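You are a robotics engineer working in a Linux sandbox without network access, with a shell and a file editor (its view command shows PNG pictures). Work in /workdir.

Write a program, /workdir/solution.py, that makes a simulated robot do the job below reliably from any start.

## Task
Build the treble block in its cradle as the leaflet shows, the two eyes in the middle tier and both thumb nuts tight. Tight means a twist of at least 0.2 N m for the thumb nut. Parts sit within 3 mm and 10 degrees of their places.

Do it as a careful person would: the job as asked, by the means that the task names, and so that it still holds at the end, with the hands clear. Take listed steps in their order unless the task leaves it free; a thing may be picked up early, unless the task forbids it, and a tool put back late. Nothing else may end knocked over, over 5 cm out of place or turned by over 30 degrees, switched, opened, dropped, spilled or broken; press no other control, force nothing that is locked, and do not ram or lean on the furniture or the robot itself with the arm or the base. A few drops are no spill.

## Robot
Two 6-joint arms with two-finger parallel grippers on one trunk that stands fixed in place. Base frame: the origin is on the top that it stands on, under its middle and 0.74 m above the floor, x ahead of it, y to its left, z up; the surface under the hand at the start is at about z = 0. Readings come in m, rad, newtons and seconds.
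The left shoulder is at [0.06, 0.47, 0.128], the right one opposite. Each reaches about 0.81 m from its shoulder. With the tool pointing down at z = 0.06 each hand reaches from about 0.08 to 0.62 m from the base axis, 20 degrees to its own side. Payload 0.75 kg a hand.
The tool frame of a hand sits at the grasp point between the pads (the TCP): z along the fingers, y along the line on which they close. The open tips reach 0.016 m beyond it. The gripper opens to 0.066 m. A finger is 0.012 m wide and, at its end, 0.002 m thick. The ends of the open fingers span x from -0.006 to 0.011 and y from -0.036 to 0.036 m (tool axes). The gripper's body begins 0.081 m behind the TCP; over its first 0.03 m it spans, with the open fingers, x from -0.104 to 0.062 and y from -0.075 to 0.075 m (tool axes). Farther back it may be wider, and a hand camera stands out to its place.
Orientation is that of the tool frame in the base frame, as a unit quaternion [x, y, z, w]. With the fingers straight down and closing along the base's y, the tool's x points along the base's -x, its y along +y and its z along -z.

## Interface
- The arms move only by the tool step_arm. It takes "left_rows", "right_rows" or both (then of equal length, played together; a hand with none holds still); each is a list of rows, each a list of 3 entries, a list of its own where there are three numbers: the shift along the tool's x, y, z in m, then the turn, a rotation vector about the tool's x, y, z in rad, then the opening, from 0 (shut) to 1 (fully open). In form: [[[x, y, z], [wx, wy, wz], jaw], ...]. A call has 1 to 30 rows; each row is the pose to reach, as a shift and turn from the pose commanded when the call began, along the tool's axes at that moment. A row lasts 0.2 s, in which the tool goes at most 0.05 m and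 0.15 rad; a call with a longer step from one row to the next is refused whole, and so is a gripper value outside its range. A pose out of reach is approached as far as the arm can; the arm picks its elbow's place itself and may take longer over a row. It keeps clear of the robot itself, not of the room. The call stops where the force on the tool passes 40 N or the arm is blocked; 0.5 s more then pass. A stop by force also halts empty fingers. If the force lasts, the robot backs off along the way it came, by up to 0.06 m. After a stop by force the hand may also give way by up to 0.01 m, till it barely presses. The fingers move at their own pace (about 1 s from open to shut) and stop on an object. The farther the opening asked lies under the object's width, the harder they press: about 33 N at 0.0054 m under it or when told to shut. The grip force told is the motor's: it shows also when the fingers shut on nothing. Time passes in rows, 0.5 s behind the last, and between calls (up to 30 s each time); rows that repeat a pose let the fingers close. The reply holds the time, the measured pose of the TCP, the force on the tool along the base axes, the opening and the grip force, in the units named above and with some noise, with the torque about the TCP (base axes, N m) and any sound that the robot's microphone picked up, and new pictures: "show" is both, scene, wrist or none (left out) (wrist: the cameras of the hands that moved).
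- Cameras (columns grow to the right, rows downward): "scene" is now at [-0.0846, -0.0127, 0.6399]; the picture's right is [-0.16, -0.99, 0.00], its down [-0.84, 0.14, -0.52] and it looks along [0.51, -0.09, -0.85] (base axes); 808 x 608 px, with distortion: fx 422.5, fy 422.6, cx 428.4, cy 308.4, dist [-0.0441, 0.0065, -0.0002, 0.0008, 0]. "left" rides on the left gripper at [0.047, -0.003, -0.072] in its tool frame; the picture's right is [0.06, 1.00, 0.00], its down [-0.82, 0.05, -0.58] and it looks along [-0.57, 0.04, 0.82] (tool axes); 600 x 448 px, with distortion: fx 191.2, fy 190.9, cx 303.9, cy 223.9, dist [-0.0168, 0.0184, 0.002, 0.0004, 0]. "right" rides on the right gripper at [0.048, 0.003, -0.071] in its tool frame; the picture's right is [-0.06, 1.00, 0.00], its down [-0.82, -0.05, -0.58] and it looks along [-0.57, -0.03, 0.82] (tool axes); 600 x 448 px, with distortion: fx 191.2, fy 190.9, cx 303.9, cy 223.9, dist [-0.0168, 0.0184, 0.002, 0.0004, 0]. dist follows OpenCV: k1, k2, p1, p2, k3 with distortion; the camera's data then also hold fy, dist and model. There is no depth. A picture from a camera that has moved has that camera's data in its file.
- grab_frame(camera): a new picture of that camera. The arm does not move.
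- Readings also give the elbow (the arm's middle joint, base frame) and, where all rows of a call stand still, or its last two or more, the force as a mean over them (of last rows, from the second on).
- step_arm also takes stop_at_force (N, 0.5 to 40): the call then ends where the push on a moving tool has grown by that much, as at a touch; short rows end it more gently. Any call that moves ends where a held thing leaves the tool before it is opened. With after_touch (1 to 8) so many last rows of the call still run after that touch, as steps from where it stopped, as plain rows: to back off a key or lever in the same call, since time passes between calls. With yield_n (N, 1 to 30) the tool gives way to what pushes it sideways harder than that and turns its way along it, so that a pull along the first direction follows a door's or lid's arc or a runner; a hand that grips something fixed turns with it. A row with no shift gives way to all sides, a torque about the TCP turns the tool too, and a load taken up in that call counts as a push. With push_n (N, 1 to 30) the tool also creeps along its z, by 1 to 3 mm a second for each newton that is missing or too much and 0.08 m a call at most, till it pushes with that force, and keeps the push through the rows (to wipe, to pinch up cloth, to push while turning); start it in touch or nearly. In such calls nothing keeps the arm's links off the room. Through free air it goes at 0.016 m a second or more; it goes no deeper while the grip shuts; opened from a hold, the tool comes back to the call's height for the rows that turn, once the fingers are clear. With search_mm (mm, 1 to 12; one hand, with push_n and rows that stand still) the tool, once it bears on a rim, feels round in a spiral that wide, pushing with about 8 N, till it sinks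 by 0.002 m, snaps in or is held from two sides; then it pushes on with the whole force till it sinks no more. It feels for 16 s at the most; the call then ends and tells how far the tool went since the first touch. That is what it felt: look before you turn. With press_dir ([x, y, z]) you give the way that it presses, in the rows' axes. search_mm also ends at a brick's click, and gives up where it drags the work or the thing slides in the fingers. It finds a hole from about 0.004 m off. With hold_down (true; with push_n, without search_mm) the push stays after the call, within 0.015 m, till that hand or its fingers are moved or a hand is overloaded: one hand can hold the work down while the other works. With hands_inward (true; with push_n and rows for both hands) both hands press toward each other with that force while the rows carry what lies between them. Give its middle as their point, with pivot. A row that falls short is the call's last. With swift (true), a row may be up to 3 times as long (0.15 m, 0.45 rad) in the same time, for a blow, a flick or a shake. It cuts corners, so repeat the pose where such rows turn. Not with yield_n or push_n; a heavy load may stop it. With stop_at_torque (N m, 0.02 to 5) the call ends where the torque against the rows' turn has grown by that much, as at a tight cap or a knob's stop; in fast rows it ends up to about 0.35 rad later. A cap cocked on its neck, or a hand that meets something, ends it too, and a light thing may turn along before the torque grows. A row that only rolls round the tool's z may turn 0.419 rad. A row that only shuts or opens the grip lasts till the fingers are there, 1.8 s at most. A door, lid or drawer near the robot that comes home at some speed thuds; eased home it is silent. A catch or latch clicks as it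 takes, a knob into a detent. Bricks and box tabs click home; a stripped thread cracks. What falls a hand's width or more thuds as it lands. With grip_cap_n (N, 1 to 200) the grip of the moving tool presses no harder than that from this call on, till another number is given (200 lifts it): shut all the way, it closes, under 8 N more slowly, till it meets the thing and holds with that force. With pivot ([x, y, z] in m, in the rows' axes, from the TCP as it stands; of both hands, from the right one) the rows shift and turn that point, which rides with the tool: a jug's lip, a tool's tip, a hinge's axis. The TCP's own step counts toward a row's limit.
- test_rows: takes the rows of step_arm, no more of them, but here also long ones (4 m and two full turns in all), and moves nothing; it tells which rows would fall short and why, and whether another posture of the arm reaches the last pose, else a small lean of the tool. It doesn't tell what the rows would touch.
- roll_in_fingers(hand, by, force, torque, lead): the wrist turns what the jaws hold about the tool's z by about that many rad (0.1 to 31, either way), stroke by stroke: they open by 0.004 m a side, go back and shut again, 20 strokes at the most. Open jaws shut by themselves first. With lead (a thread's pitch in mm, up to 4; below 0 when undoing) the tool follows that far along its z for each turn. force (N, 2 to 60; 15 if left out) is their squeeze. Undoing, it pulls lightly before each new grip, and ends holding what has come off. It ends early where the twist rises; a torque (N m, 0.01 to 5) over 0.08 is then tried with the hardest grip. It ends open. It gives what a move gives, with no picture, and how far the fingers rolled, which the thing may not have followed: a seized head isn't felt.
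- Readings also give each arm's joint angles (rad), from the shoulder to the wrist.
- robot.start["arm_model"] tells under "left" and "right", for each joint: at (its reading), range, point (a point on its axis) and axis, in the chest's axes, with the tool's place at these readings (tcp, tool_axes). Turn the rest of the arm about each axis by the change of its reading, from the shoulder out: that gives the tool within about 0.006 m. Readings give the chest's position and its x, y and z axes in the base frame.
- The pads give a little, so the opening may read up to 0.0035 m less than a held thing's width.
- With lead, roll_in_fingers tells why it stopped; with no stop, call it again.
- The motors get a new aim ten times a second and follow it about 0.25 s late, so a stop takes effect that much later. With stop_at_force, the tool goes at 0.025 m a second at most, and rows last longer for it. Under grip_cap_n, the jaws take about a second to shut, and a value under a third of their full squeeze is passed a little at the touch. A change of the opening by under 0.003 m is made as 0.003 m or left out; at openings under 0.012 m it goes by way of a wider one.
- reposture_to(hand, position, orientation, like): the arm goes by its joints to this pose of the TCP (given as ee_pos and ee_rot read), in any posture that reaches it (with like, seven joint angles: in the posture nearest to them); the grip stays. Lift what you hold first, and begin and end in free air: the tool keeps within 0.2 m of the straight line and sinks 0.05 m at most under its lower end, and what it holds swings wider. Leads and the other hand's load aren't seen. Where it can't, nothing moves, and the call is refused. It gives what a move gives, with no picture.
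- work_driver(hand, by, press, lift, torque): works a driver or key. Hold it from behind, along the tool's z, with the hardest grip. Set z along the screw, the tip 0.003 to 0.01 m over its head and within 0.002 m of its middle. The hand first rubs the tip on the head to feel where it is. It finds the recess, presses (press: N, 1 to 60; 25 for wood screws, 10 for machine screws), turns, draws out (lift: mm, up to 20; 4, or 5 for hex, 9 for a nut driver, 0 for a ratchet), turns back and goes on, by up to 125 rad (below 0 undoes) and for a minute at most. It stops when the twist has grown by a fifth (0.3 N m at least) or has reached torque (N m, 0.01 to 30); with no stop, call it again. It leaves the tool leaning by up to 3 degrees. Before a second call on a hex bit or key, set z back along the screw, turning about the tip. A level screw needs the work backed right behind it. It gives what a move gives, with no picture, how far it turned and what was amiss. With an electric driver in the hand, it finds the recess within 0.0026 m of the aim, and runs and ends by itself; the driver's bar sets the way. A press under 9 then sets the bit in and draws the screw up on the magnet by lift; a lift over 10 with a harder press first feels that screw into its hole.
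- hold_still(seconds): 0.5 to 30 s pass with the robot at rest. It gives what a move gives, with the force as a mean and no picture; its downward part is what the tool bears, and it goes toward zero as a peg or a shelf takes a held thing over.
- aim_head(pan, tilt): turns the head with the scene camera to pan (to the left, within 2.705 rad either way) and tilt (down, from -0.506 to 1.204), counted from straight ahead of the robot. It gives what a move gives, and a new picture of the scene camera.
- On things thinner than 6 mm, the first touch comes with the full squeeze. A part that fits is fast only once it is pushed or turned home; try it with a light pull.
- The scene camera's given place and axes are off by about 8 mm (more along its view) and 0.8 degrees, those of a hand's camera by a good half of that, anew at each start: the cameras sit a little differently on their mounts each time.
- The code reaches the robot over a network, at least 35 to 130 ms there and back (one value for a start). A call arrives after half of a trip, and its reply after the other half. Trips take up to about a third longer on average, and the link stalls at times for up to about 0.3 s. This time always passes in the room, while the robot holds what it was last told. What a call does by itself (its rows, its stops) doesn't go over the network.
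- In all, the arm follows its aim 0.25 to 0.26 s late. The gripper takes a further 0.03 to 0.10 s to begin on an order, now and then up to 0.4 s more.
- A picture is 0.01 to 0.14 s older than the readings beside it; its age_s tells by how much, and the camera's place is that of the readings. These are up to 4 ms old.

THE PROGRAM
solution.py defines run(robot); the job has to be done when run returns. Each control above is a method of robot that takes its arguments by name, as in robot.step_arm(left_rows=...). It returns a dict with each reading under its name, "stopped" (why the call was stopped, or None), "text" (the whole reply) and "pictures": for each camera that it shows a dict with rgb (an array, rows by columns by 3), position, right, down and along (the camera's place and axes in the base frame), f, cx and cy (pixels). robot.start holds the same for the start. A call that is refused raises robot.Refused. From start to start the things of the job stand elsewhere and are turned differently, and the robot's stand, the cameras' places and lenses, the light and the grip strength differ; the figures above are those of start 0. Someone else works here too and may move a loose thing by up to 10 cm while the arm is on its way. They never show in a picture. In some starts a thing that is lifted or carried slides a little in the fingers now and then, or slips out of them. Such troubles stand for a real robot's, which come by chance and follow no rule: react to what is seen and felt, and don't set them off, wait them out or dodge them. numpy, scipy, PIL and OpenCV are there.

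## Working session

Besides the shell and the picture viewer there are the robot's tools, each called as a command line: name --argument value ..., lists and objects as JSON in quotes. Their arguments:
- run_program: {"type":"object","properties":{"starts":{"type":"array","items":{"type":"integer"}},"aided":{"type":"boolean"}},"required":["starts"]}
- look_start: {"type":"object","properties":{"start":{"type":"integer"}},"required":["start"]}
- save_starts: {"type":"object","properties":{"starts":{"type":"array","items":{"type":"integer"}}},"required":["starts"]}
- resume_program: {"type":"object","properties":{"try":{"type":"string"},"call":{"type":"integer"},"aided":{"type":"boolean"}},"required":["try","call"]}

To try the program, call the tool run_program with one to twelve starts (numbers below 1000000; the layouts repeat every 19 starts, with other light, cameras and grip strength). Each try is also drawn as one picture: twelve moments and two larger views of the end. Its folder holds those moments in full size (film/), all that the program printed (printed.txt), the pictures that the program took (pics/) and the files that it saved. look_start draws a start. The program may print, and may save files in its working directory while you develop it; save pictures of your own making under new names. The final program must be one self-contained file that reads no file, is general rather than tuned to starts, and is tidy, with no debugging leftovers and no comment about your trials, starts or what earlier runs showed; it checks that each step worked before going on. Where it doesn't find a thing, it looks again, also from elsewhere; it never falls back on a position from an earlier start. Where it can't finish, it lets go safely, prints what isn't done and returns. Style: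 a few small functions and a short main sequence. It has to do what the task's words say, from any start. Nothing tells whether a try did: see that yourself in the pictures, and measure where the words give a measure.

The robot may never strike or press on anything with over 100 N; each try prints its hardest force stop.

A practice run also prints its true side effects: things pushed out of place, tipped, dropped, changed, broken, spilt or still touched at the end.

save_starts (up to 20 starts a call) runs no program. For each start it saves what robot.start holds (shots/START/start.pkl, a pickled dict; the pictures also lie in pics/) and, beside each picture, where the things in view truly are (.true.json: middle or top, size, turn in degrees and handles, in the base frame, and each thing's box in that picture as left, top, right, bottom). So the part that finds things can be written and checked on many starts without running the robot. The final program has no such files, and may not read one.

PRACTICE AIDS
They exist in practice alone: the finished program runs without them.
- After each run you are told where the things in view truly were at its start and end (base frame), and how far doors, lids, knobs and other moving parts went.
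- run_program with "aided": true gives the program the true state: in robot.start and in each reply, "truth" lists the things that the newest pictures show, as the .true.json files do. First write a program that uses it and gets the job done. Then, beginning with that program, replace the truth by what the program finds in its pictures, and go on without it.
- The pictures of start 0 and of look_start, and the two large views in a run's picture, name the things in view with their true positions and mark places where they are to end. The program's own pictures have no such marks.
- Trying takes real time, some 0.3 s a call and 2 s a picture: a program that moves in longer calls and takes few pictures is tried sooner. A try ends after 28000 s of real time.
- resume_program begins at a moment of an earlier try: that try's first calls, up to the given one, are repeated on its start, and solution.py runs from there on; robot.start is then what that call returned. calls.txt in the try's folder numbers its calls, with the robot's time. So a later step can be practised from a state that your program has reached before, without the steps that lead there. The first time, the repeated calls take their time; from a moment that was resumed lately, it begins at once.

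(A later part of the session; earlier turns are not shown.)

```bash
cd /workdir; cat s/e_arm.py s/f_plan.py
```

```text
# ---------------------------------------------------------------- the arms

OPENING = 66 * MM
EASE_IN = (0.6, 0.35, 0.2, 0.1, 0.05, 0.02, 0, 0)


class Arm:
    """One arm. q is in the robot's readings; tool poses are true ones, through the calibration."""

    def __init__(self, robot, side):
        self.robot, self.side = robot, side
        self.signs = np.array([-1, 1, 1, -1, 1, -1]) if side == "left" else np.ones(6)
        self.offsets = Error(np.array([25, 25, 25, 45, 45, 45]) * 1e-3)
        self.flex = Error(np.array([0, 1.5, 2, 10, 10, 0]) * 1e-3)
        self.base = Error(spread(2, 3))
        self.local = Error(spread(0.5, 2.5))
        self.camera = Camera(side, self)
        self.errors = [self.offsets, self.flex, self.base, self.local, self.camera.error]
        self.jaw, self.load, self.pictured = OPENING, None, np.eye(4)
        self.way, self.trim = np.zeros(6), np.zeros((2, 6))
        self.read(robot.start)
        self.take_aim()

    def read(self, reply):
        """The angles read coarsely; the places of the tool and the elbow sharpen them."""
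        q = np.delete(reply[self.side + "_joint angles"], 2) * self.signs
        T, axes, at = chain(q, self.side)
        slope = np.vstack([np.cross(axes, T[:3, 3] - at).T, np.cross(axes, at[2] - at).T * [1, 1, 0, 0, 0, 0]])
        miss = np.r_[reply[self.side + "_ee_pos"] - T[:3, 3], reply[self.side + "_elbow"] - at[2]]
        self.set_joints(q + np.linalg.solve(slope.T @ slope + 0.02 * np.eye(6), slope.T @ miss))
        self.width, self.reply = reply[self.side + "_gripper_width"], reply

    def set_joints(self, q):
        self.q, self.torques = q, weight_torques(q, self.side)

    def take_aim(self):
        """Rows count from the commanded pose, so make that a known one."""
        self.goal = self.q.copy()
        self.command = self.aim_for(self.q, np.zeros(6))
        T = forward(self.command, self.side)
        self.read(self.robot.reposture_to(hand=self.side, position=T[:3, 3].tolist(),
                                          orientation=Rotation.from_matrix(T[:3, :3]).as_quat().tolist()))

    def true_joints(self, q=None):
        torques = self.torques if q is None else weight_torques(q, self.side)
        return (self.q if q is None else q) + self.offsets.value + self.flex.value * torques

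    def tool(self, q=None):
        return twist(self.base.value) @ forward(self.true_joints(q), self.side) @ twist(self.local.value)

    def joints_for(self, T):
        q = inverse(inv(twist(self.base.value)) @ T @ inv(twist(self.local.value)), self.side) - self.offsets.value
        return q - self.flex.value * weight_torques(q, self.side)

    def links(self):
        T, axes, at = chain(self.true_joints(), self.side)
        gear, base = np.vstack([np.cross(at, axes).T, axes.T]), twist(self.base.value)
        return [(self.offsets, base, gear), (self.flex, base, gear * self.torques), (self.base, base, np.eye(6)),
                (self.local, self.tool(), np.eye(6))]

    def aim_for(self, q, way):
        """The command that brings the joints to q against their weight and their friction."""
        torques = weight_torques(q, self.side)
        sag = torques * [0, 3.1, 1.8, 17, 7, 0] + [0, 3.7, 0, 0, 1.5, 0]
        friction = np.array([2.7, 9.5 + 1.45 * abs(torques[1]), 8, 2.5, 4, 4])
        return q + (way * friction - sag) * 1e-3 + (self.trim[0] * (1 - way) + self.trim[1] * (1 + way)) / 2

    def play(self, commands, show=False):
        """Sends joint commands as rows. Raises Trouble if the arm is stopped or falls short."""
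        steps = [self.command]
        for q in commands:
            move = abs(untwist(inv(forward(steps[-1], self.side)) @ forward(q, self.side)))
            n = int(max(np.linalg.norm(move[:3]) / 0.046, np.linalg.norm(move[3:]) / 0.14)) + 1
            steps += list(np.linspace(steps[-1], q, n + 1)[1:])
        for first in range(1, len(steps), 30):
            back = inv(forward(self.command, self.side))
            moves = [untwist(back @ forward(q, self.side)).tolist() for q in steps[first:first + 30]]
            rows = {self.side + "_rows": [[m[:3], m[3:], self.jaw / OPENING] for m in moves]}
            self.command = steps[first + len(moves) - 1]
            self.read(self.robot.step_arm(**rows, show="wrist" if show and first + 30 >= len(steps) else "none"))
            if self.reply["stopped"] or "short by" in self.reply["text"]:
                print("STOP", self.reply["stopped"], [l for l in self.reply["text"].split("\n") if "short by" in l])  #DBG
                self.take_aim()
                raise Trouble(f"the {self.side} arm was held up")

    def follow(self, path, show=False, learn=0.0):
        """Goes through these joint angles, a row to each."""
        commands, turning_point = [], self.goal.copy()
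        for q in path:
            moving = abs(q - turning_point) > 1e-3
            way = np.where(moving, np.sign(q - turning_point), self.way)
            if way[1] != self.way[1]:
                commands.append(self.aim_for(self.goal, way))
            turning_point = np.where(moving | (way * (q - turning_point) > 0), q, turning_point)
            self.way, self.goal = way, q
            commands.append(self.aim_for(q, way))
        self.play(commands, show)
        self.trim[(self.way > 0).astype(int), range(6)] += learn * np.clip(self.goal - self.q, -0.01, 0.01)

    def line(self, T, show=False, step=8 * MM):
        """Goes straight to T, slowing down at the end."""
        start = self.tool(self.goal)
        move = untwist(inv(start) @ T)
        n = int(np.linalg.norm(move[:3]) / step) + 2
        shares = np.r_[np.arange(1, n) / n, 1 - 0.4 / n, 1, 1]
        self.follow([self.joints_for(start @ twist(move * share)) for share in shares], show)

    def come_down(self, T, height, show=False, learn=0.5):
        """Comes down on T from above and a little aside, which leaves every joint's friction on a known side."""
        aside = np.cross(UP, T[:3, 3] - shoulder(self.side)) * 0.2 * height
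        above = [self.joints_for(shifted(T, UP * height * share + aside * share ** 2)) for share in (1, *EASE_IN)]
        self.follow([*np.linspace(self.goal, above[0], 4)[1:], *above], show, learn)

    def set_jaw(self, width, show=False):
        self.jaw = float(np.clip(width, 0, OPENING))
        self.play([self.command] * 3, show)

    def cloud(self):
        """Points on the hand and on what it holds, in the tool's frame."""
        points = HAND_POINTS + HAND_SPREAD * max(self.width, self.jaw)
        if self.load is None:
            return points
        return np.vstack([points] + [apply(self.load.T, prism.rims[:, :3]) for prism in SHAPES[self.load.kind]])

    def travel(self, q, relief, show=False):
        """Goes to the joint angles q on an arch that clears the relief."""
        n = int(max(abs(q - self.goal) @ [0.6, 0.6, 0.4, 0.2, 0.2, 0] / 0.03, abs(q - self.goal).max() / 0.1)) + 2
        path, cloud = np.linspace(self.goal, q, n + 1), self.cloud()[::3]
        lift = np.zeros(n + 1)
        for k in range(n + 1):
            while lift[k] < 0.3 and relief.clearance(apply(self.tool(self.raised(path[k], lift[k])), cloud), WIDE) < 0.012:
                lift[k] += 0.008
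        lift = np.minimum(np.maximum.accumulate(lift), np.maximum.accumulate(lift[::-1])[::-1])
        lift = np.max([lift, np.r_[lift[1:], 0], np.r_[0, lift[:-1]]], 0)
        lift = np.max([height - 0.02 * abs(np.arange(n + 1) - k) for k, height in enumerate(lift)], 0)
        rise = [self.raised(self.goal, h) for h in np.arange(0.02, lift[0], 0.02)]
        sink = [self.raised(q, h) for h in np.arange(0.02, lift[-1], 0.02)[::-1]]
        self.follow([*rise, *map(self.raised, path, lift), *sink, q, q, q], show)

    def raised(self, q, lift):
        """The joint angles for the same pose higher up, drawn in where that is out of reach."""
        T = shifted(forward(q, self.side), UP * lift)
        wrist = T[:3, 3] - T[:3, 2] * HAND - shoulder(self.side)
        reach = max(0.598, np.linalg.norm(wrist - UP * lift))
        inward = min(0, np.sqrt(max(reach ** 2 - wrist[2] ** 2, 0.01)) / np.hypot(*wrist[:2]) - 1)
        higher = inverse(shifted(T, wrist * [inward, inward, 0]), self.side)
        higher[5] += np.round((q[5] - higher[5]) / (2 * np.pi)) * 2 * np.pi
        return np.clip(higher, np.minimum(LOWEST, q), np.maximum(HIGHEST, q))


# ---------------------------------------------------------------- room to move

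SNUG, EASY, WIDE = 3, 9, 41  # by how many mm things are widened in the relief
CORNER = np.array([-0.25, -0.95])


class Relief:
    """How high everything stands, on a grid of 1 mm."""

    def __init__(self, things, table=TABLE, leaflet=None):
        height = np.zeros((1900, 1250), np.uint8)
        x, y = (CORNER[k] + np.arange(n) * MM for k, n in enumerate(height.shape[::-1]))
        height[(y < table[0, 1] - 0.06) | (y > table[1, 1] + 0.06)] = 100
        height[:, x > table[1, 0] + 0.01] = 255
        if leaflet is not None:
            rows = (y > leaflet[0, 1] - 0.012) & (y < leaflet[1, 1] + 0.012)
            height[rows] = np.maximum(height[rows], np.clip((x - leaflet[0, 0] + 0.008) * 1700, 0, 255))
        blocks = [(circle(0.06), 0.255)]
        blocks += [(circle(r, *shoulder(side)[:2]), z) for side in SIDES for r, z in ((0.104, 0.17),)]
        for thing in things:
            blocks += [(apply(thing.T, np.c_[p.loops[0], p.loops[0][:, 0] * 0 + p.z1])[:, :2], thing.T[2, 3] + p.z1)
                       for p in SHAPES[thing.kind]]
        for outline, top in sorted(blocks, key=lambda block: block[1]):
            cells = np.round((outline - CORNER) / MM).astype(np.int32)
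            cv2.fillPoly(height, [cells], min(255, int(top / MM + 0.7)))
        self.maps = {n: cv2.dilate(height, cv2.getStructuringElement(cv2.MORPH_ELLIPSE if n < 20 else 0, (n, n)))
                     for n in (SNUG, EASY, WIDE)}

    def heights(self, points, width):
        cells = np.clip(((points[:, :2] - CORNER) / MM + 0.5).astype(int), 0, (1249, 1899))
        return self.maps[width][cells[:, 1], cells[:, 0]] * MM

    def clearance(self, points, width):
        return (points[:, 2] - self.heights(points, width)).min()



PLAY, SHORT_OF_FLOOR, FARTHEST_DROP = 4 * MM, 1.5 * MM, 15 * MM
TIPS = np.array([[-3.5, 0, 16], [8.5, 0, 16]]) * MM


class Grip:
    """A way to hold a part: the tool's pose in the part's frame, and the width between the pads."""

    def __init__(self, width, lean, x=0, yaw=0, z=0, cost=0.0, pinch=(2.5, 0, 10)):
        R = turn(2, yaw) @ turn(1, -np.radians(lean)) @ DOWN
        at = (np.array([x, 0, 0]) - R @ pinch) * MM
        self.tool = pose(R, (at[0], at[1], z * MM + SHORT_OF_FLOOR - (TIPS @ R[2]).min()))
        self.width, self.cost = width * MM, cost + ((lean + 5) / 22) ** 2
        self.opening = min(OPENING, self.width + 2 * PLAY)
        self.cloud = HAND_POINTS + HAND_SPREAD * self.opening


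def make_grips():
    leans, ends, sides = range(-35, 26, 10), (0, np.pi), (np.pi / 2, -np.pi / 2)
    plate = [Grip(58, lean, x, cost=abs(x) / 10) for lean in leans for x in (0, 12, -12)]
    corners = [Grip(53.4, lean, -10, yaw) for lean in leans for yaw in ends]
    return {
        "bolted cheek": [Grip(12, lean, 0, yaw, 70) for lean in leans for yaw in np.radians(range(-90, 90, 30))],
        "partition": plate, "strapped cheek": plate, "large eye": corners,
        "wooden spacer": corners + [Grip(27.5, lean, 2.25, yaw) for lean in leans for yaw in sides],
        "small eye": corners + [Grip(52, lean, 14.5, yaw) for lean in leans for yaw in sides],
        "bush": [Grip(19.4, lean) for lean in leans], "sheave": [Grip(51.7, lean) for lean in leans],
        "nut": [Grip(25.2, lean, pinch=(0, 0, 10)) for lean in (-35, -25, -15, 0, 15, 25)],
    }


GRIPS = make_grips()


class Seat:
    """Where a part is to go, counted from the thing that takes it, and the heights at which it has to thread on."""

    def __init__(self, T, base=None, rims=(0.0,)):
        self.T, self.base, self.rims = T, base, rims

    def place(self, height=0.0):
        return (self.base.T if self.base else np.eye(4)) @ shifted(self.T, UP * height)

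    def turned(self, yaw):
        return Seat(self.T @ flat(yaw=yaw), self.base, self.rims)


class Way:
    """The easiest way for an arm to come down on a part at T with a grip, of all that look alike."""

    def __init__(self, arm, grip, kind, T, relief, rise, may_drop=0.0):
        self.arm, self.grip, self.cost = arm, grip, np.inf
        if gap(T, pose(p=shoulder(arm.side))) > 0.74:
            return
        for yaw in np.arange(LOOKS_ALIKE[kind]) * 2 * np.pi / LOOKS_ALIKE[kind]:
            tool = T @ flat(yaw=yaw) @ grip.tool
            low, high = (inverse(shifted(tool, UP * h), arm.side) - arm.offsets.value for h in (0, rise))
            room = min(room_to_limits(low), room_to_limits(high))
            if room < 0.02 or abs(high - low).max() > 1:
                continue
            cost = 0.15 / (room + 0.03) + 0.5 * low[3] ** 2 + 0.05 * low[5] ** 2
            if cost < self.cost:
                hand = apply(tool, grip.cloud)
                drop, brush = (max(0, -relief.clearance(hand, width)) for width in (SNUG, EASY))
                cost += drop / 0.004 + min(brush / 0.006, 3)
                if drop <= may_drop and cost < self.cost:
                    self.cost, self.yaw, self.drop = cost, yaw, drop


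def cheapest(ways, count):
    return sorted((way for way in ways if way.cost < np.inf), key=lambda way: way.cost + way.grip.cost)[:count]


def free_spots(relief, kind, givers, takers):
    """Bare places on the table, those that suit both arms first."""
    radius = max(np.linalg.norm(prism.loops[0], axis=1).max() for prism in SHAPES[kind])
    spots = np.mgrid[0.13:0.56:0.015, -0.42:0.43:0.015].reshape(2, -1).T
    spots = np.array([s for s in spots if not relief.heights(s + circle(min(radius, 0.03) - 0.005), WIDE).any()])
    strain = sum((np.hypot(*(spots - shoulder(ways[0].arm.side)[:2]).T) - 0.38) ** 4 for ways in (givers, takers))
    chosen = []
    for spot in spots[np.argsort(strain)]:
        if all(np.hypot(*(spot - other)) > 0.025 for other in chosen):
            chosen.append(spot)
    return chosen[:16]


def plan_stopover(relief, kind, givers, takers):
    """Where one hand can lay a part down so that it can be taken anew: cost, way to take, way to put, seat."""
    best = (np.inf,)
    outline = np.vstack([prism.rims[::4, :3] for prism in SHAPES[kind]])
    for spot in free_spots(relief, kind, givers, takers):
        for yaw in np.arange(0, 2 * np.pi / LOOKS_ALIKE[kind], np.pi / 6):
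            T = flat(*spot, yaw)
            if not relief.heights(apply(T, outline), EASY).any():
                onward = min(Way(w.arm, w.grip, kind, T, relief, HOVER).cost + w.cost + w.grip.cost for w in takers)
                for take in givers if onward < best[0] else ():
                    put = Way(take.arm, take.grip, kind, T, relief, HOVER)
                    cost = take.cost + take.grip.cost + put.cost + onward
                    best = min(best, (cost, take, put, Seat(T)), key=lambda plan: plan[0])
    return best


HOVER, STOPOVER = 0.04, 2.0


def plan_move(world, kind, seat, barred):
    """The next move that brings a part of this kind nearer its seat: way to take, way to put, seat."""
    relief, takes, puts = world.relief(), [], {}
    rise = seat.rims[0] + 0.012
    for arm in world.arms:
        for grip in GRIPS[kind]:
            if kind != "nut" or grip.tool[2, 2] < -0.999:
                puts[arm, grip] = Way(arm, grip, kind, seat.place(), relief, rise, FARTHEST_DROP)
    for thing in world.loose(kind):
        around = world.relief(without=thing)
        for arm in world.arms:
            for grip in GRIPS[kind]:
                takes.append(Way(arm, grip, kind, thing.T, around, HOVER))
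                takes[-1].thing = thing
                takes[-1].cost += 3 * barred.count((thing, arm, grip))
    direct = [(take.cost + take.grip.cost + puts[take.arm, take.grip].cost, take, puts[take.arm, take.grip], seat)
              for take in takes if (take.arm, take.grip) in puts]
    best = min(direct, key=lambda plan: plan[0], default=(np.inf,))
    givers, takers = cheapest(takes, 5), cheapest(puts.values(), 3)
    if givers and takers and best[0] > STOPOVER + 1 + sum(w.cost + w.grip.cost for w in (givers[0], takers[0])):
        cost, *stopover = plan_stopover(relief, kind, givers, takers)
        best = min(best, (cost + STOPOVER, *stopover), key=lambda plan: plan[0])
    if best[0] == np.inf:
        raise Trouble(f"no way was found to bring a {kind} to its place")
    print("plan", kind, "%.1f" % best[0], best[1].arm.side, "direct" if best[3] is seat else "stopover", "w %.0f lean %.0f drop %.0f" % (best[1].grip.width / MM, np.degrees(np.arcsin(-best[1].grip.tool[2, 0])), best[2].drop / MM), "take %.1f put %.1f" % (best[1].cost, best[2].cost), best[1].thing.T[:2, 3].round(2))  #DBG
    return best[1:]
```

```bash
cd /workdir; cat s/g_world.py s/h_work.py s/z_main.py
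```

```text
# ---------------------------------------------------------------- looking

STOCK = {"cradle": 1, "bolted cheek": 1, "partition": 2, "strapped cheek": 1, "wooden spacer": 4,
         "small eye": 1, "large eye": 1, "bush": 3, "sheave": 3, "nut": 2}
TWINS = {"bush": "nut", "nut": "bush", "small eye": "large eye", "large eye": "small eye"}
# Turn toward the middle, radius, height, lean, side lean and roll of the tool for each calibration picture.
SWEEP = ((0.1, 0.46, 0.18, 0.0, 0.0, 0.0), (0.15, 0.3, 0.17, -0.2, 0.2, 0.9), (0.6, 0.27, 0.21, 0.1, 0.0, -0.7),
         (1.15, 0.3, 0.17, -0.1, -0.2, 0.2), (1.2, 0.47, 0.17, 0.1, 0.0, 1.5), (0.9, 0.5, 0.17, 0.25, 0.0, 2.6),
         (0.8, 0.38, 0.24, 0.3, 0.3, 1.0), (1.0, 0.5, 0.17, 0.45, -0.1, -0.1), (0.95, 0.52, 0.16, 0.2, 0.1, -1.3),
         (0.6, 0.46, 0.17, 0.1, -0.3, -2.4), (0.45, 0.38, 0.2, 0.4, -0.3, -0.6))


class World:
    """The arms, the things on the table, and the looking that keeps both known."""

    def __init__(self, robot):
        self.robot, self.belief, self.head = robot, Belief(), Camera("scene")
        self.arms = [Arm(robot, side) for side in SIDES]
        self.things, self.table, self.leaflet = [], TABLE, None
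        self.errors = [self.head.error] + [error for arm in self.arms for error in arm.errors]
        for error in self.errors:
            self.belief.doubt(error, error.sigma)

    def loose(self, kind=None):
        return [t for t in self.things if not t.built and not t.holder and kind in (None, t.kind)]

    def one(self, kind):
        return next(thing for thing in self.things if thing.kind == kind)

    def relief(self, without=None):
        return Relief([t for t in self.things if not t.holder and t is not without], self.table, self.leaflet)

    def park(self, arm):
        q = np.array([0.1 * SIDES[arm.side], -0.3, 1.6, 0, 1.7, 0])
        if abs(arm.goal - q).max() > 0.01:
            arm.travel(q, self.relief())

    def view(self, camera, reply):
        """The camera's picture, less what the hands, the arms and the leaflet hide."""
        view, back = camera.view(reply), inv(camera.place())
        ball = np.vstack([np.eye(3), -np.eye(3)]) * 0.055
        for arm in self.arms:
            hand = apply(back @ arm.tool(), HAND_POINTS + HAND_SPREAD * arm.width)
            pieces = [hand[HAND_SPREAD[:, 1] > 0], hand[HAND_SPREAD[:, 1] < 0]]
            if arm is not camera.arm:
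                at = chain(arm.q, arm.side)[2]
                joints = [at[0] * [1, 1, 0], at[0], at[2], at[3]]
                pieces += [hand[HAND_SPREAD[:, 1] == 0]]
                pieces += [apply(back, np.vstack([a + ball, b + ball])) for a, b in zip(joints, joints[1:])]
            for piece in pieces:
                if (piece[:, 2] > 0.01).any():
                    view.cover(piece[piece[:, 2] > 0.01], 4)
        if self.leaflet is not None:
            sheet = apply(back, np.vstack([np.linspace(a, b, 9) for a in self.leaflet for b in self.leaflet]))
            if (sheet[:, 2] > 0.01).any():
                view.cover(sheet[sheet[:, 2] > 0.01], 3)
        return view

    def sightings(self, view, camera, known=(), least=0.38):
        """What the picture shows on the table besides the known things: kind, pose and quality, best first."""
        table, found = TableMap(view, camera.place(), self.table), []
        for thing in known:
            table.strike(thing.kind, thing.place())
        for kind, T, score in table.things(STOCK):
            fits = [(k, *fit_on_table(view, camera.place(), k, T)) for k in {kind, TWINS.get(kind, kind)}]
            kind, T, share = max(fits, key=lambda fit: fit[2])
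            if share > least and share + score > least + 0.6:
                found.append((kind, T, share + score))
        return sorted(found, key=lambda sighting: -sighting[2])

    def missing(self):
        return [kind for kind, n in STOCK.items() if sum(thing.kind == kind for thing in self.things) < n]

    def add(self, sightings):
        for kind, T, quality in sightings:
            if kind in self.missing() and all(gap(T, thing.place()) > 0.015 for thing in self.loose()):
                print("add", kind, T[:2, 3].round(3), "%.2f" % quality) if len(self.belief.P) > 170 else 0  #DBG
                self.things.append(Thing(kind, T))
                self.belief.doubt(self.things[-1], LYING)

    def drift(self, arm):
        """What the last picture told about this arm's local error fades as the hand moves on."""
        move = untwist(inv(arm.pictured) @ forward(arm.q, arm.side))
        keep = 0.95 * np.exp(-np.linalg.norm(move[:3]) / 0.15 - np.linalg.norm(move[3:]) / 0.7)
        arm.local.value, arm.pictured = arm.local.value * keep, forward(arm.q, arm.side)
        self.belief.doubt(arm.local, arm.local.sigma * np.sqrt(1 - keep ** 2), keep)

    def edges_in(self, view, camera, things):
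        """The visible edges of each of these things."""
        back, eye = inv(camera.place()), camera.place()[:3, 3]
        near = [(t, back @ t.place()) for t in self.things
                if camera.arm is None or np.linalg.norm(t.place()[:3, 3] - eye) < 0.42]
        edges = {}
        for thing, T in near:
            if thing in things:
                others = [(t.kind, at) for t, at in near if t is not thing and
                          (t.holder or gap(t.place(), thing.place()) < (0.25 if t.kind == "bolted cheek" else 0.12))]
                edges[thing] = visible_edges(view, thing.kind, T, others)
        return {thing: e for thing, e in edges.items() if len(e) >= 25}

    def track(self, view, camera, things, reach=4):
        """Fits the things' edges in the picture. Returns for each thing in sight the share of edges that fit."""
        edges, shares = self.edges_in(view, camera, things), {}
        shifts = {}
        for thing, e in edges.items():
            T = inv(camera.place()) @ thing.place()
            uv, normal = view.across(apply(T, e[:, :3]), e[:, 3:] @ T[:3, :3].T)[:2]
            shift, score = view.best_shift(uv, normal, reach)
            if score > 0.12:
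                shifts[thing] = (e[:, :3].mean(0), view.pixels(apply(T, e[:, :3].mean(0))) + shift)

        def evidence(step):
            back, found = inv(camera.place()), []
            if step is None:
                return [(t, *spot_evidence(view, back @ t.place(), *spot, 1.5)) for t, spot in shifts.items()]
            if step == 2.5:
                edges.update(self.edges_in(view, camera, shifts))
            for thing in shifts:
                H, g, shares[thing] = edge_evidence(view, edges[thing], back @ thing.place(), step)
                if step > 2.5 or shares[thing] > 0.35:
                    found.append((thing, H, g))
            return found

        self.belief.update(camera, evidence, (None, 4, 3, 2.5, 2, 1.5))
        return {thing: shares.get(thing, 0) for thing in edges}

    def look(self, arm, also=(), reach=4):
        """Takes in the picture of the arm's last move. Returns the share of fitting edges of each thing in sight."""
        self.drift(arm)
        arm.view = self.view(arm.camera, arm.reply)
        things = [t for t in self.things if not t.built or t.kind == "bolted cheek" or t in also]
        shares = self.track(arm.view, arm.camera, things, reach)
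        self.debug(arm, shares)  #DBG
        return shares

    def take_stock(self, view, camera, shares):
        """Forgets the loose things that are no longer in their places, and adds those that have turned up."""
        for thing in self.loose():
            if shares.get(thing, 1) < 0.3 and self.in_plain_sight(view, camera, thing):
                print("gone", thing.kind, thing.T[:2, 3].round(3), shares[thing])  #DBG
                self.things.remove(thing)
        if self.missing():
            self.add(self.sightings(view, camera, self.things))

    def in_plain_sight(self, view, camera, thing):
        edges = self.edges_in(view, camera, [thing]).get(thing, ())
        near = camera.arm is None or np.linalg.norm(thing.T[:3, 3] - camera.place()[:3, 3]) < 0.25
        return near and thing.kind != "cradle" and len(edges) > 0.4 * sum(len(p.rims) for p in SHAPES[thing.kind])

    def recount(self):
        """Looks over the table with the head, and with the hands while a part is missing."""
        view = self.overview()
        self.take_stock(view, self.head, self.track(view, self.head, self.loose()))
        for arm in self.arms:
            for q in self.sweep(arm):
                if self.missing():
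                    arm.travel(q, self.relief(), show=True)
                    shares = self.look(arm)
                    self.take_stock(arm.view, arm.camera, shares)
            self.park(arm)

    def sweep(self, arm):
        """Joint angles from which the hand's camera sees its half of the table, turned all sorts of ways."""
        relief, sign = self.relief(), -SIDES[arm.side]
        for heading, radius, height, lean, side_lean, roll in SWEEP:
            R = turn(2, sign * heading)
            T = pose(R @ turn(1, -lean) @ turn(0, sign * side_lean) @ DOWN @ turn(2, sign * roll),
                     shoulder(arm.side) * [1, 1, 0] + R[:, 0] * radius + UP * height)
            q = inverse(T, arm.side)
            if room_to_limits(q) > 0 and relief.clearance(apply(T, arm.cloud()), WIDE) > 0.025:
                yield q

    def overview(self):
        for arm in self.arms:
            self.park(arm)
        return self.view(self.head, self.robot.aim_head(pan=0.0, tilt=1.0))

    def pin_down(self, view, camera):
        """Pairs what a hand camera shows with the things, under the shift that most pairs share."""
        found = self.sightings(view, camera, least=0.3)
        pairs = [(thing, T) for kind, T, _ in found for thing in self.loose(kind) if gap(T, thing.T) < 0.07]
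        shifts = np.array([T[:2, 3] - thing.T[:2, 3] for thing, T in pairs]).reshape(-1, 2)
        votes = [np.exp(-((shifts - s) ** 2).sum(1) / 0.015 ** 2).sum() - 10 * np.hypot(*s) for s in shifts]
        back, middle = inv(camera.place()), UP * SIGHT_LEVEL
        spots = [(thing, view.pixels(apply(back @ T, middle))) for (thing, T), s in zip(pairs, shifts)
                 if np.hypot(*(s - shifts[np.argmax(votes)])) < 0.02]
        return spots

    def take_spots(self, view, camera, spots):
        self.belief.update(camera, lambda _: [
            (t, *spot_evidence(view, inv(camera.place()) @ t.T, UP * SIGHT_LEVEL, uv, 2)) for t, uv in spots], range(3))

    def survey(self):
        """Finds the things with the head, then calibrates the arms on them."""
        view = self.overview()
        self.table, self.leaflet = TableMap(view, self.head.place()).furniture()
        view.cover(apply(inv(self.head.place()), self.leaflet), 3)
        self.add(self.sightings(view, self.head))
        print("table", self.table.ravel().round(3), self.leaflet[:2, :2].ravel().round(3), self.missing())  #DBG
        self.track(view, self.head, self.things)
        shots = [(self.head, view, None)]
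        for arm in self.arms:
            for q in self.sweep(arm):
                arm.travel(q, self.relief(), show=True)
                self.drift(arm)
                view = self.view(arm.camera, arm.reply)
                self.take_spots(view, arm.camera, self.pin_down(view, arm.camera))
                shots.append((arm.camera, view, arm.q))
            self.park(arm)
        for reach in (5, 3):
            self.calibrate(shots, reach)

    def calibrate(self, shots, reach):
        """Goes through the pictures anew, by their edges, starting from what they have given so far."""
        for error in self.errors:
            self.belief.doubt(error, error.sigma)
        for thing in self.things:
            self.belief.doubt(thing, LYING)
        now = [arm.q for arm in self.arms]
        for camera, view, q in shots:
            if camera.arm:
                camera.arm.set_joints(q)
                self.drift(camera.arm)
            shares = self.track(view, camera, self.things, reach)
            print("poor", camera.name, " ".join(f"{s:.2f}" for s in shares.values())) if reach < 4 and np.mean(list(shares.values())) < 0.75 else 0  #DBG
        for arm, q in zip(self.arms, now):
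            arm.set_joints(q)
            reach < 4 and print(arm.side, *[(e.value * 1e3).round(1) for e in arm.errors])  #DBG



# ---------------------------------------------------------------- the leaflet's steps

LEFT, MIDDLE, RIGHT = 1, 0, -1
TIER, PARTITION, STRAPPED = 17 * MM, 10 * MM, 14 * MM


def steps():
    """Kind, place along the block and height over the bolted cheek's underside, in the leaflet's order."""
    found, z = [("bolted cheek", MIDDLE, 0)], CHEEK_TOP
    for left, right, lid in (("wooden spacer", "wooden spacer", "partition"), ("small eye", "large eye", "partition"),
                             ("wooden spacer", "wooden spacer", "strapped cheek")):
        found += [(left, LEFT, z), (right, RIGHT, z), ("bush", MIDDLE, z), ("sheave", MIDDLE, z), (lid, MIDDLE, z + TIER)]
        z += TIER + PARTITION
    return found + [("nut", LEFT, STUD_TOP), ("nut", RIGHT, STUD_TOP)]


def seat_for(world, kind, side, z):
    if kind == "bolted cheek":
        return Seat(flat(z=BOARD), world.one("cradle"), (6 * MM,))
    cheek = world.one("bolted cheek")
    T = flat(yaw=np.pi * (side * cheek.T[1, 0] < 0)) @ flat(abs(side) * BOLT * MM, z=z)
    rims = {"nut": (0,), "bush": (POST_TOP - z,), "sheave": (POST_TOP - z, 16 * MM)}
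    return Seat(T, cheek, rims.get(kind, (STUD_TOP - z, POST_TOP - z)))


# ---------------------------------------------------------------- taking and putting

def offset(thing, T):
    """How far the thing is from T: sideways at the worse of its ends, and upward."""
    reach = 0.046 if LOOKS_ALIKE[thing.kind] == 2 else 0.007 * (LOOKS_ALIKE[thing.kind] == 1)
    ends = apply(inv(T) @ thing.place(), np.array([[reach, 0, 0], [-reach, 0, 0]]))
    return np.hypot(ends[:, 0] - [reach, -reach], ends[:, 1]).max(), ends[:, 2].mean()


def pick(world, way):
    arm, thing = way.arm, way.thing
    hold = flat(yaw=way.yaw) @ way.grip.tool
    arm.jaw = way.grip.opening
    arm.travel(arm.joints_for(shifted(thing.T @ hold, UP * (HOVER + 0.015))), world.relief())
    for height in (HOVER, 0, 0, 0):
        arm.come_down(shifted(thing.T @ hold, UP * height), 0.015 if height else 0.03, show=True)
        shares = world.look(arm)
        world.take_stock(arm.view, arm.camera, shares)
        if shares.get(thing, 0) < 0.35:
            raise Trouble(f"the {thing.kind} is not where it was")
        miss = arm.tool()[:3, 3] - (thing.T @ hold)[:3, 3]
        print("  pick", (miss / MM - UP * height / MM).round(1), "share %.2f" % shares[thing])  #DBG
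        if np.hypot(*miss[:2]) < 2 * MM and miss[2] < 1.5 * MM:
            break
    else:
        raise Trouble(f"the fingers do not get round the {thing.kind}")
    arm.set_jaw(0)
    print("  width %.1f of %.1f" % (arm.width / MM, way.grip.width / MM), arm.reply[arm.side + "_grasp_force"])  #DBG
    if not -5 * MM < arm.width - way.grip.width < 2 * MM:
        raise Trouble(f"the {thing.kind} is not between the fingers")
    world.belief.attach(thing, arm)
    world.belief.doubt(thing, spread((1.5, 1.5, 0.2), (8, 8, 50)), keep=1)
    arm.line(shifted(arm.tool(arm.goal), UP * 0.03), show=True)
    thing.share = shares[thing]
    watch_load(world, arm, reach=7)
    print("  in hand", (untwist(hold @ thing.T) * 1e3).round(1))  #DBG


def watch_load(world, arm, reach=4):
    """Takes in a picture of what the hand holds, which may have slid since the last one."""
    thing = arm.load
    world.belief.doubt(thing, spread(0.1, 2), keep=1)
    share = world.look(arm, reach=reach).get(thing, 0)
    if share < 0.8 * thing.share:
        world.belief.doubt(thing, adjoint(inv(thing.T)) * spread((4, 0.5, 4), (15, 120, 30)), keep=1)
        before = thing.T  #DBG
        for wide in (20, 6):
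            world.track(arm.view, arm.camera, [thing], wide)
        print("slid?", thing.kind, "%.2f %.2f" % (thing.share, share), (untwist(thing.T @ inv(before)) * 1e3).round(1))  #DBG
        share = world.look(arm).get(thing, 0)
    if share < 0.45:
        raise Trouble(f"the {thing.kind} has slipped")
    thing.share = share


def line_up(world, arm, seat, height, tolerance):
    """Comes down to this height over the seat, again and again, till the part is right above it."""
    for attempt in range(8):
        arm.come_down(seat.place(height) @ inv(arm.load.T), 0.012, show=True)
        watch_load(world, arm)
        print("  line", (untwist(inv(seat.place(height)) @ arm.load.place()) * 1e3).round(1))  #DBG
        if offset(arm.load, seat.place(height))[0] < tolerance * (1 + attempt / 5):
            return
    raise Trouble(f"the {arm.load.kind} cannot be lined up")


def lower(world, arm, seat, height, show=False):
    """Lowers the part to this height over its seat, by steps short enough to press but lightly if it catches."""
    start = offset(arm.load, seat.place())[1]
    for step in np.linspace(start, height, int((start - height) / 0.024) + 2)[1:]:
        arm.line(seat.place(step) @ inv(arm.load.T), show=show and step == height, step=4 * MM)
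        print("  lower %.0f" % (step / MM), (untwist(inv(seat.place(step)) @ arm.load.place()) * 1e3).round(1), np.round(arm.reply[arm.side + "_contact_force"], 1))  #DBG
        if offset(arm.load, seat.place(step))[1] > 4 * MM:
            return False
    return True


def thread_on(world, arm, seat, drop):
    """Brings the held part over its seat and down."""
    above = seat.place(seat.rims[0] + 0.02) @ inv(arm.load.T)
    aside = (shoulder(arm.side) * [1, 0.3, 0] - above[:3, 3]) * [1, 1, 0]
    arm.travel(arm.joints_for(shifted(above, 0.06 * aside / np.linalg.norm(aside) + UP * 0.012)), world.relief(), show=True)
    watch_load(world, arm)
    for attempt in range(4):
        line_up(world, arm, seat, seat.rims[0] + 4 * MM, 0.6 * MM if seat.base else 2 * MM)
        for rim in seat.rims[1:]:
            if lower(world, arm, seat, rim + 3 * MM, show=True):
                watch_load(world, arm)
                print("  rim", (untwist(inv(seat.place(rim + 3 * MM)) @ arm.load.place()) * 1e3).round(1))  #DBG
        if all(lower(world, arm, seat, height) for height in sorted({max(drop, seat.rims[-1] - 7 * MM), drop})[::-1]):
            return
        arm.line(seat.place(seat.rims[0] + 0.01) @ inv(arm.load.T))
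    raise Trouble(f"the {arm.load.kind} catches on its way down")


def let_go(world, arm, opening, T):
    """Opens the hand on a part that is to lie at T."""
    thing = arm.load
    arm.set_jaw(opening)
    thing.T, thing.holder, arm.load = T, None, None
    world.belief.doubt(thing, spread((1, 1, 1), (10, 10, 40)))


def put(world, way, seat):
    arm, thing = way.arm, way.arm.load
    thread_on(world, arm, seat, way.drop)
    let_go(world, arm, way.grip.opening, seat.place())
    thing.built = seat.base is not None
    if thing.built and thing.kind != "bolted cheek":
        world.belief.doubt(seat.base, spread((0.5, 0.5, 0), (0.5, 0.5, 8)), keep=1)
    arm.line(shifted(arm.tool(arm.goal), UP * (seat.rims[0] + 0.025)), show=True)
    shares = world.look(arm, [thing])
    print("  put", (untwist(inv(seat.place()) @ thing.T) * 1e3).round(1), "share %.2f" % shares.get(thing, 0))  #DBG


def screw_on(world, way, seat):
    arm, nut = way.arm, way.arm.load
    thread_on(world, arm, seat, 0)
    for height in (-3 * MM, -6 * MM):
        lower(world, arm, seat, height, show=True)
        watch_load(world, arm)
    for k in range(8):
        reply = world.robot.roll_in_fingers(hand=arm.side, by=12.0, lead=1.0, torque=0.35)
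        arm.read(reply)
        print("roll", (arm.tool()[:3, 3] - seat.place()[:3, 3]).round(4), arm.q[5].round(2), reply["stopped"], reply["text"][-500:])
        print([(t["centre"], t["yaw"]) for t in world.robot.grab_frame(camera=arm.side).get("truth", []) if "nut" in t["name"]])
        if reply["stopped"]:
            break
    raise Trouble("test")


def fit_part(world, kind, side, z):
    """Brings a part of this kind to its seat, by way of the table where one grip will not do."""
    for move in range(4):
        seat = seat_for(world, kind, side, z)
        take, give, to = plan_move(world, kind, seat, [])
        for arm in world.arms:
            if arm is not take.arm:
                world.park(arm)
        pick(world, take)
        (screw_on if kind == "nut" and to is seat else put)(world, give, to.turned(give.yaw - take.yaw))
        if to is seat:
            return


def run(robot):
    world = World(robot)
    world.survey()
    for kind, side, z in steps():
        fit_part(world, kind, side, z)
```

```bash
cd /workdir; cat w/log2.py w/dev.py w/lk.py w/zoom.py w/t20.py; ls runs; nproc
```

```text
# ---- dev wrapper
import pickle as _pk, io as _io, time as _tm
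np.set_printoptions(precision=3, suppress=True, linewidth=170)
class Logged:
    def __init__(s, robot):
        s._r=robot; s.start=robot.start; s.Refused=robot.Refused; s.log=[('start',{},s._strip(robot.start),None)]; s.base=0
    def _strip(s,r):
        r=dict(r)
        r['pictures']={c:{k:(cv2.imencode('.png',v,[cv2.IMWRITE_PNG_COMPRESSION,1])[1] if k=='rgb' else v) for k,v in p.items()} for c,p in r.get('pictures',{}).items()}
        return r
    def __getattr__(s,name):
        f=getattr(s._r,name)
        def call(**kw):
            r=f(**kw); s.log.append((name,kw,s._strip(r),None)); return r
        return call
LOOKS=[]; STATES={}; DETAIL=[]
def _debug(w,arm,shares):
    cam=arm.camera.place()
    LOOKS.append((len(w.robot.log)-1 if hasattr(w.robot,'log') else 0,arm.side,cam,[(t.kind,t.place(),shares.get(t),bool(t.holder),t.built) for t in w.things],cv2.imencode('.png',arm.view.free)[1],arm.tool()))
World.debug=_debug
class _P(_pk.Pickler):
    def persistent_id(s,o):
        if isinstance(o,Logged): return 'robot'
        if isinstance(o,View): return 'none'
        if isinstance(o,dict) and 'pictures' in o: return 'reply'
        if isinstance(o,type) and globals().get(o.__name__) is o: return o.__name__
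class _U(_pk.Unpickler):
    def persistent_load(s,n): return {'robot':ROBOT,'none':None,'reply':ROBOT.start}[n] if n in('robot','none','reply') else globals()[n]
_fit=fit_part; _steps=steps; _print=print
def print(*a):
    line=' '.join(map(str,a)); DETAIL.append(f'[{ROBOT.base+len(ROBOT.log)-1} L{len(LOOKS)-1}] {line}')
    if not line.startswith(('  ','plan','left [','right [','table','poor')): _print(DETAIL[-1])
def fit_part(world,*step):
    f=_io.BytesIO(); _P(f).dump(world); k=_steps().index(step); STATES[k]=(ROBOT.base+len(ROBOT.log)-1,f.getvalue()); print('  STEP',k,step[0])
    return _fit(world,*step)
_run=run
def run(robot):
    global ROBOT,World,steps
    ROBOT=Logged(robot); t=_tm.time()
    if robot.start['t']>0:
        ROBOT.base,blob=RESUME; w=_U(_io.BytesIO(blob)).load(); w.survey=lambda:None; World=lambda r:w; steps=lambda:_steps()[RESUME_STEP:]
        for a in w.arms: a.read(robot.start)
        type(w).survey=lambda s:None; del w.survey
    try: _run(ROBOT)
    finally:
        _pk.dump(ROBOT.log,open('log.pkl','wb')); _pk.dump(LOOKS,open('looks.pkl','wb')); _pk.dump(STATES,open('states.pkl','wb'))
        open('detail.txt','w').write('\n'.join(DETAIL)+'\n'); _print('real %.0f cpu %.0f'%(_tm.time()-t,_tm.process_time()))
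import sys,glob,pickle,json,time; sys.path.insert(0,'/workdir/w')
from plot import *
def _src(upto='z'): return ''.join(open(f).read() for f in sorted(glob.glob('/workdir/s/[a-z]_*.py')) if f.split('/')[-1][0]<=upto)
exec(compile(_src(),'src','exec')); open('/workdir/w/src','w').write(_src())
np.set_printoptions(precision=3, suppress=True, linewidth=170)
NAME={'block partition':'partition','block sheave':'sheave','sheave bush':'bush','large eye spacer':'large eye','small eye spacer':'small eye','thumb nut':'nut'}
OFF={'wooden spacer':1,'large eye':20.5,'small eye':13.5}
def truth(tr): return [(NAME.get(t['name'],t['name']),flat(*t['centre'][:2],np.radians(t['yaw']),t['foot_top_z'][0])@flat(-OFF.get(NAME.get(t['name'],t['name']),0)*MM)) for t in tr]
def draw(v,bodies,scale=2,box=None,col=(255,0,255),gamma=1):
    x0,y0,x1,y1=box or (0,0,v.rgb.shape[1],v.rgb.shape[0])
    im=v.rgb[y0:y1,x0:x1,::-1].copy(); im[v.free[y0:y1,x0:x1]==0,0]+=25
    im=cv2.resize((np.clip(im/255,0,1)**gamma*255).astype(np.uint8),None,fx=scale,fy=scale,interpolation=cv2.INTER_CUBIC)
    for i,(k,T) in enumerate(bodies):
        e=visible_edges(v,k,T,bodies[:i]+bodies[i+1:])
        for u in (v.pixels(apply(T,e[:,:3]))-[x0,y0]+.5)*scale-.5: cv2.circle(im,tuple(np.round(u*8).astype(int)),5,col,-1,cv2.LINE_AA,3)
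    return im
def loadlog(run): return pickle.load(open(glob.glob(f'/workdir/runs/{run}*/log.pkl')[0],'rb'))
def unpack(r):
    r=dict(r); r['pictures']={c:{**p,'rgb':cv2.imdecode(p['rgb'],1)} for c,p in r.get('pictures',{}).items()}; return r
class Replay:
    class Refused(Exception): pass
    def __init__(s,run): s.log=loadlog(run); s.start=unpack(s.log[0][2]); s.i=0
    def __getattr__(s,name):
        def call(**kw):
            want=kw.get('show','none')!='none'
            s.i+=1
            if s.i>=len(s.log): raise StopIteration
            while name=='step_arm' and want and not s.log[s.i][2]['pictures'] and len(s.log[s.i][1].get('left_rows',s.log[s.i][1].get('right_rows',[])))==30: s.i+=1
            assert s.log[s.i][0]==name,(s.i,name,s.log[s.i][0])
            return unpack(s.log[s.i][2])
        return call
"""lk.py RUN [idx ...]: list the looks of a run or draw some."""
from dev import *
run=sys.argv[1]; log=loadlog(run); L=pickle.load(open(glob.glob(f'runs/{run}*/looks.pkl')[0],'rb'))
args=[a for a in sys.argv[2:] if not a.startswith('-')]; raw='-r' in sys.argv; full='-f' in sys.argv
if not args:
    for i,(n,side,cam,th,free,tool) in enumerate(L):
        print(i,n,side[0],(tool[:3,3]*1e3).round().astype(int),' '.join(f"{k[:3]}{'H' if h else 'B' if b else ''}:{s:.2f}" for k,T,s,h,b in th if s is not None and (h or b or s<.5 or k=='cradle')))
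else:
    ims=[]
    for i in map(int,args):
        n,side,cam,th,free,tool=L[i]; v=View(unpack(log[n][2])['pictures'][side]); v.free=cv2.imdecode(free,0)
        im=draw(v,[] if raw else [(k,inv(cam)@T) for k,T,s,h,b in th if np.linalg.norm(T[:3,3]-cam[:3,3])<.35],*((1,None) if full else (2,(170,70,440,330))),gamma=.7)
        cv2.putText(im,str(i),(5,20),0,.7,(0,255,255),2); ims.append(im)
    cv2.imwrite('w/a.png',grid(ims,min(3,len(ims))))
"""zoom.py scale x0 y0 x1 y1 run:idx ... raw and overlaid crops"""
from dev import *
sc=int(sys.argv[1]); bx=tuple(map(int,sys.argv[2:6])); A=[];B=[]
for a in sys.argv[6:]:
    run,i=a.split(':'); log=loadlog(run); L=pickle.load(open(glob.glob(f'runs/{run}*/looks.pkl')[0],'rb'))
    n,side,cam,th,free,tool=L[int(i)]; v=View(unpack(log[n][2])['pictures'][side])
    A.append(draw(v,[],sc,bx,gamma=.6)); B.append(draw(v,[(k,inv(cam)@T) for k,T,s,h,b in th if np.linalg.norm(T[:3,3]-cam[:3,3])<.35],sc,bx,gamma=.6))
cv2.imwrite('w/a.png',grid(A+B,len(A)))
from dev import *
import io,contextlib
SC=pickle.load(open('w/scenecams.pkl','rb'))
class A:
    def __init__(s,side): s.side=side; s.offsets=Error(np.ones(6))
def layout(k):
    s=pickle.load(open(f'shots/{k}/start.pkl','rb')); v=View(s['pictures']['scene']); cam=SC[k][0]
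    tr=json.load(open(f'shots/{k}/pics/000_scene.true.json')); tr=truth(tr if isinstance(tr,list) else tr['things'])
    F=TableMap(v,cam).things(STOCK)
    tr+=[f[:2] for f in F if f[0]=='cradle'][:1]
    tr+=[f[:2] for f in F if f[0]=='nut' and min(gap(f[1],t[1]) for t in tr)>.02 and f[1][0,3]<.6 and abs(f[1][1,3])<.55][:2]
    return tr
import os
if not os.path.exists('w/layouts.pkl'):
    L={k:layout(k) for k in range(19)}
    for run,d,cam in pickle.load(open('w/over.pkl','rb'))[:12]:
        k=int(run[-2:])-19; view=View.__new__(View); view.__dict__=d
        B,l=TableMap(view,cam).furniture(); view.cover(apply(inv(cam),l),3)
        S=[(kk,*fit_on_table(view,cam,kk,T)) for kk,T,sc in TableMap(view,cam,B).things(STOCK)]
        S=[s for s in S if s[2]>.37]
        lg=loadlog(run); T={}
        for n,kw,rep,_ in lg:
            for t in rep.get('truth',[]) or []: T[(t['name'],round(t['centre'][0],2),round(t['centre'][1],2))]=t
        tr=[t for t in truth(list(T.values())) if t[0]!='nut']
        sh=np.median([min((P[:3,3]-s[1][:3,3] for kk,P in tr),key=np.linalg.norm) for s in S],0)
        ex=[(s[0],shifted(s[1],sh)) for s in S if s[0] in('cradle','nut')]
        L[k]=tr+[e for e in ex if e[0]=='cradle' or min(gap(e[1],t[1]) for t in tr)>.02]
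    pickle.dump(L,open('w/layouts.pkl','wb'))
L=pickle.load(open('w/layouts.pkl','rb'))
for k in map(int,sys.argv[1:]):
    w=World.__new__(World); w.arms=[A(s) for s in SIDES]; w.things=[Thing(*t) for t in L[k]]
    if not w.loose('cradle'): print(k,'no cradle'); continue
    c=w.one('cradle'); c.built=True; x,y=c.T[:2,3]; w.table=np.array([[0,y-.62],[x+.38,y+.62]]); w.leaflet=np.array([[x+.2+b,y+s,z] for b,z in((0,0),(.155,.26)) for s in(-.21,.21)])
    out=[]; t0=time.time()
    for kind,side,z in steps():
        if not w.loose(kind): out.append(kind[:5]+':none'); continue
        seat=seat_for(w,kind,side,z)
        for n in range(4):
            try:
                with contextlib.redirect_stdout(io.StringIO()) as f: take,put,to=plan_move(w,kind,seat,[])
            except Trouble as e:
                out.append(kind[:5]+':FAIL'); t=w.loose(kind)[0]; t.T=seat.place(); t.built=True; break
            p=f.getvalue().split(); i=p.index('w')
            out.append(f"{kind[:5]}{'' if to is seat else '*'}:{take.arm.side[0]}{p[i-3]}/w{p[i+1]}/{p[i+3]}"+(f'/d{p[i+5]}' if p[i+5]!='0' else ''))
            take.thing.T=to.place()
            if to is seat: take.thing.built=True; break
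    print(k,c.T[:2,3],'%.0fs'%(time.time()-t0),' '.join(out),flush=True)
002_start2
003_start2
004_start2
005_start0
006_start2
007_start3
008_start4
009_start4
010_start4
011_start4
012_start9
013_start4
014_start4
015_start4
016_start3
017_start19
017_start20
017_start21
017_start22
017_start23
017_start24
017_start25
017_start26
017_start27
017_start28
017_start29
017_start30
018_start4
019_start12
019_start4
2
```

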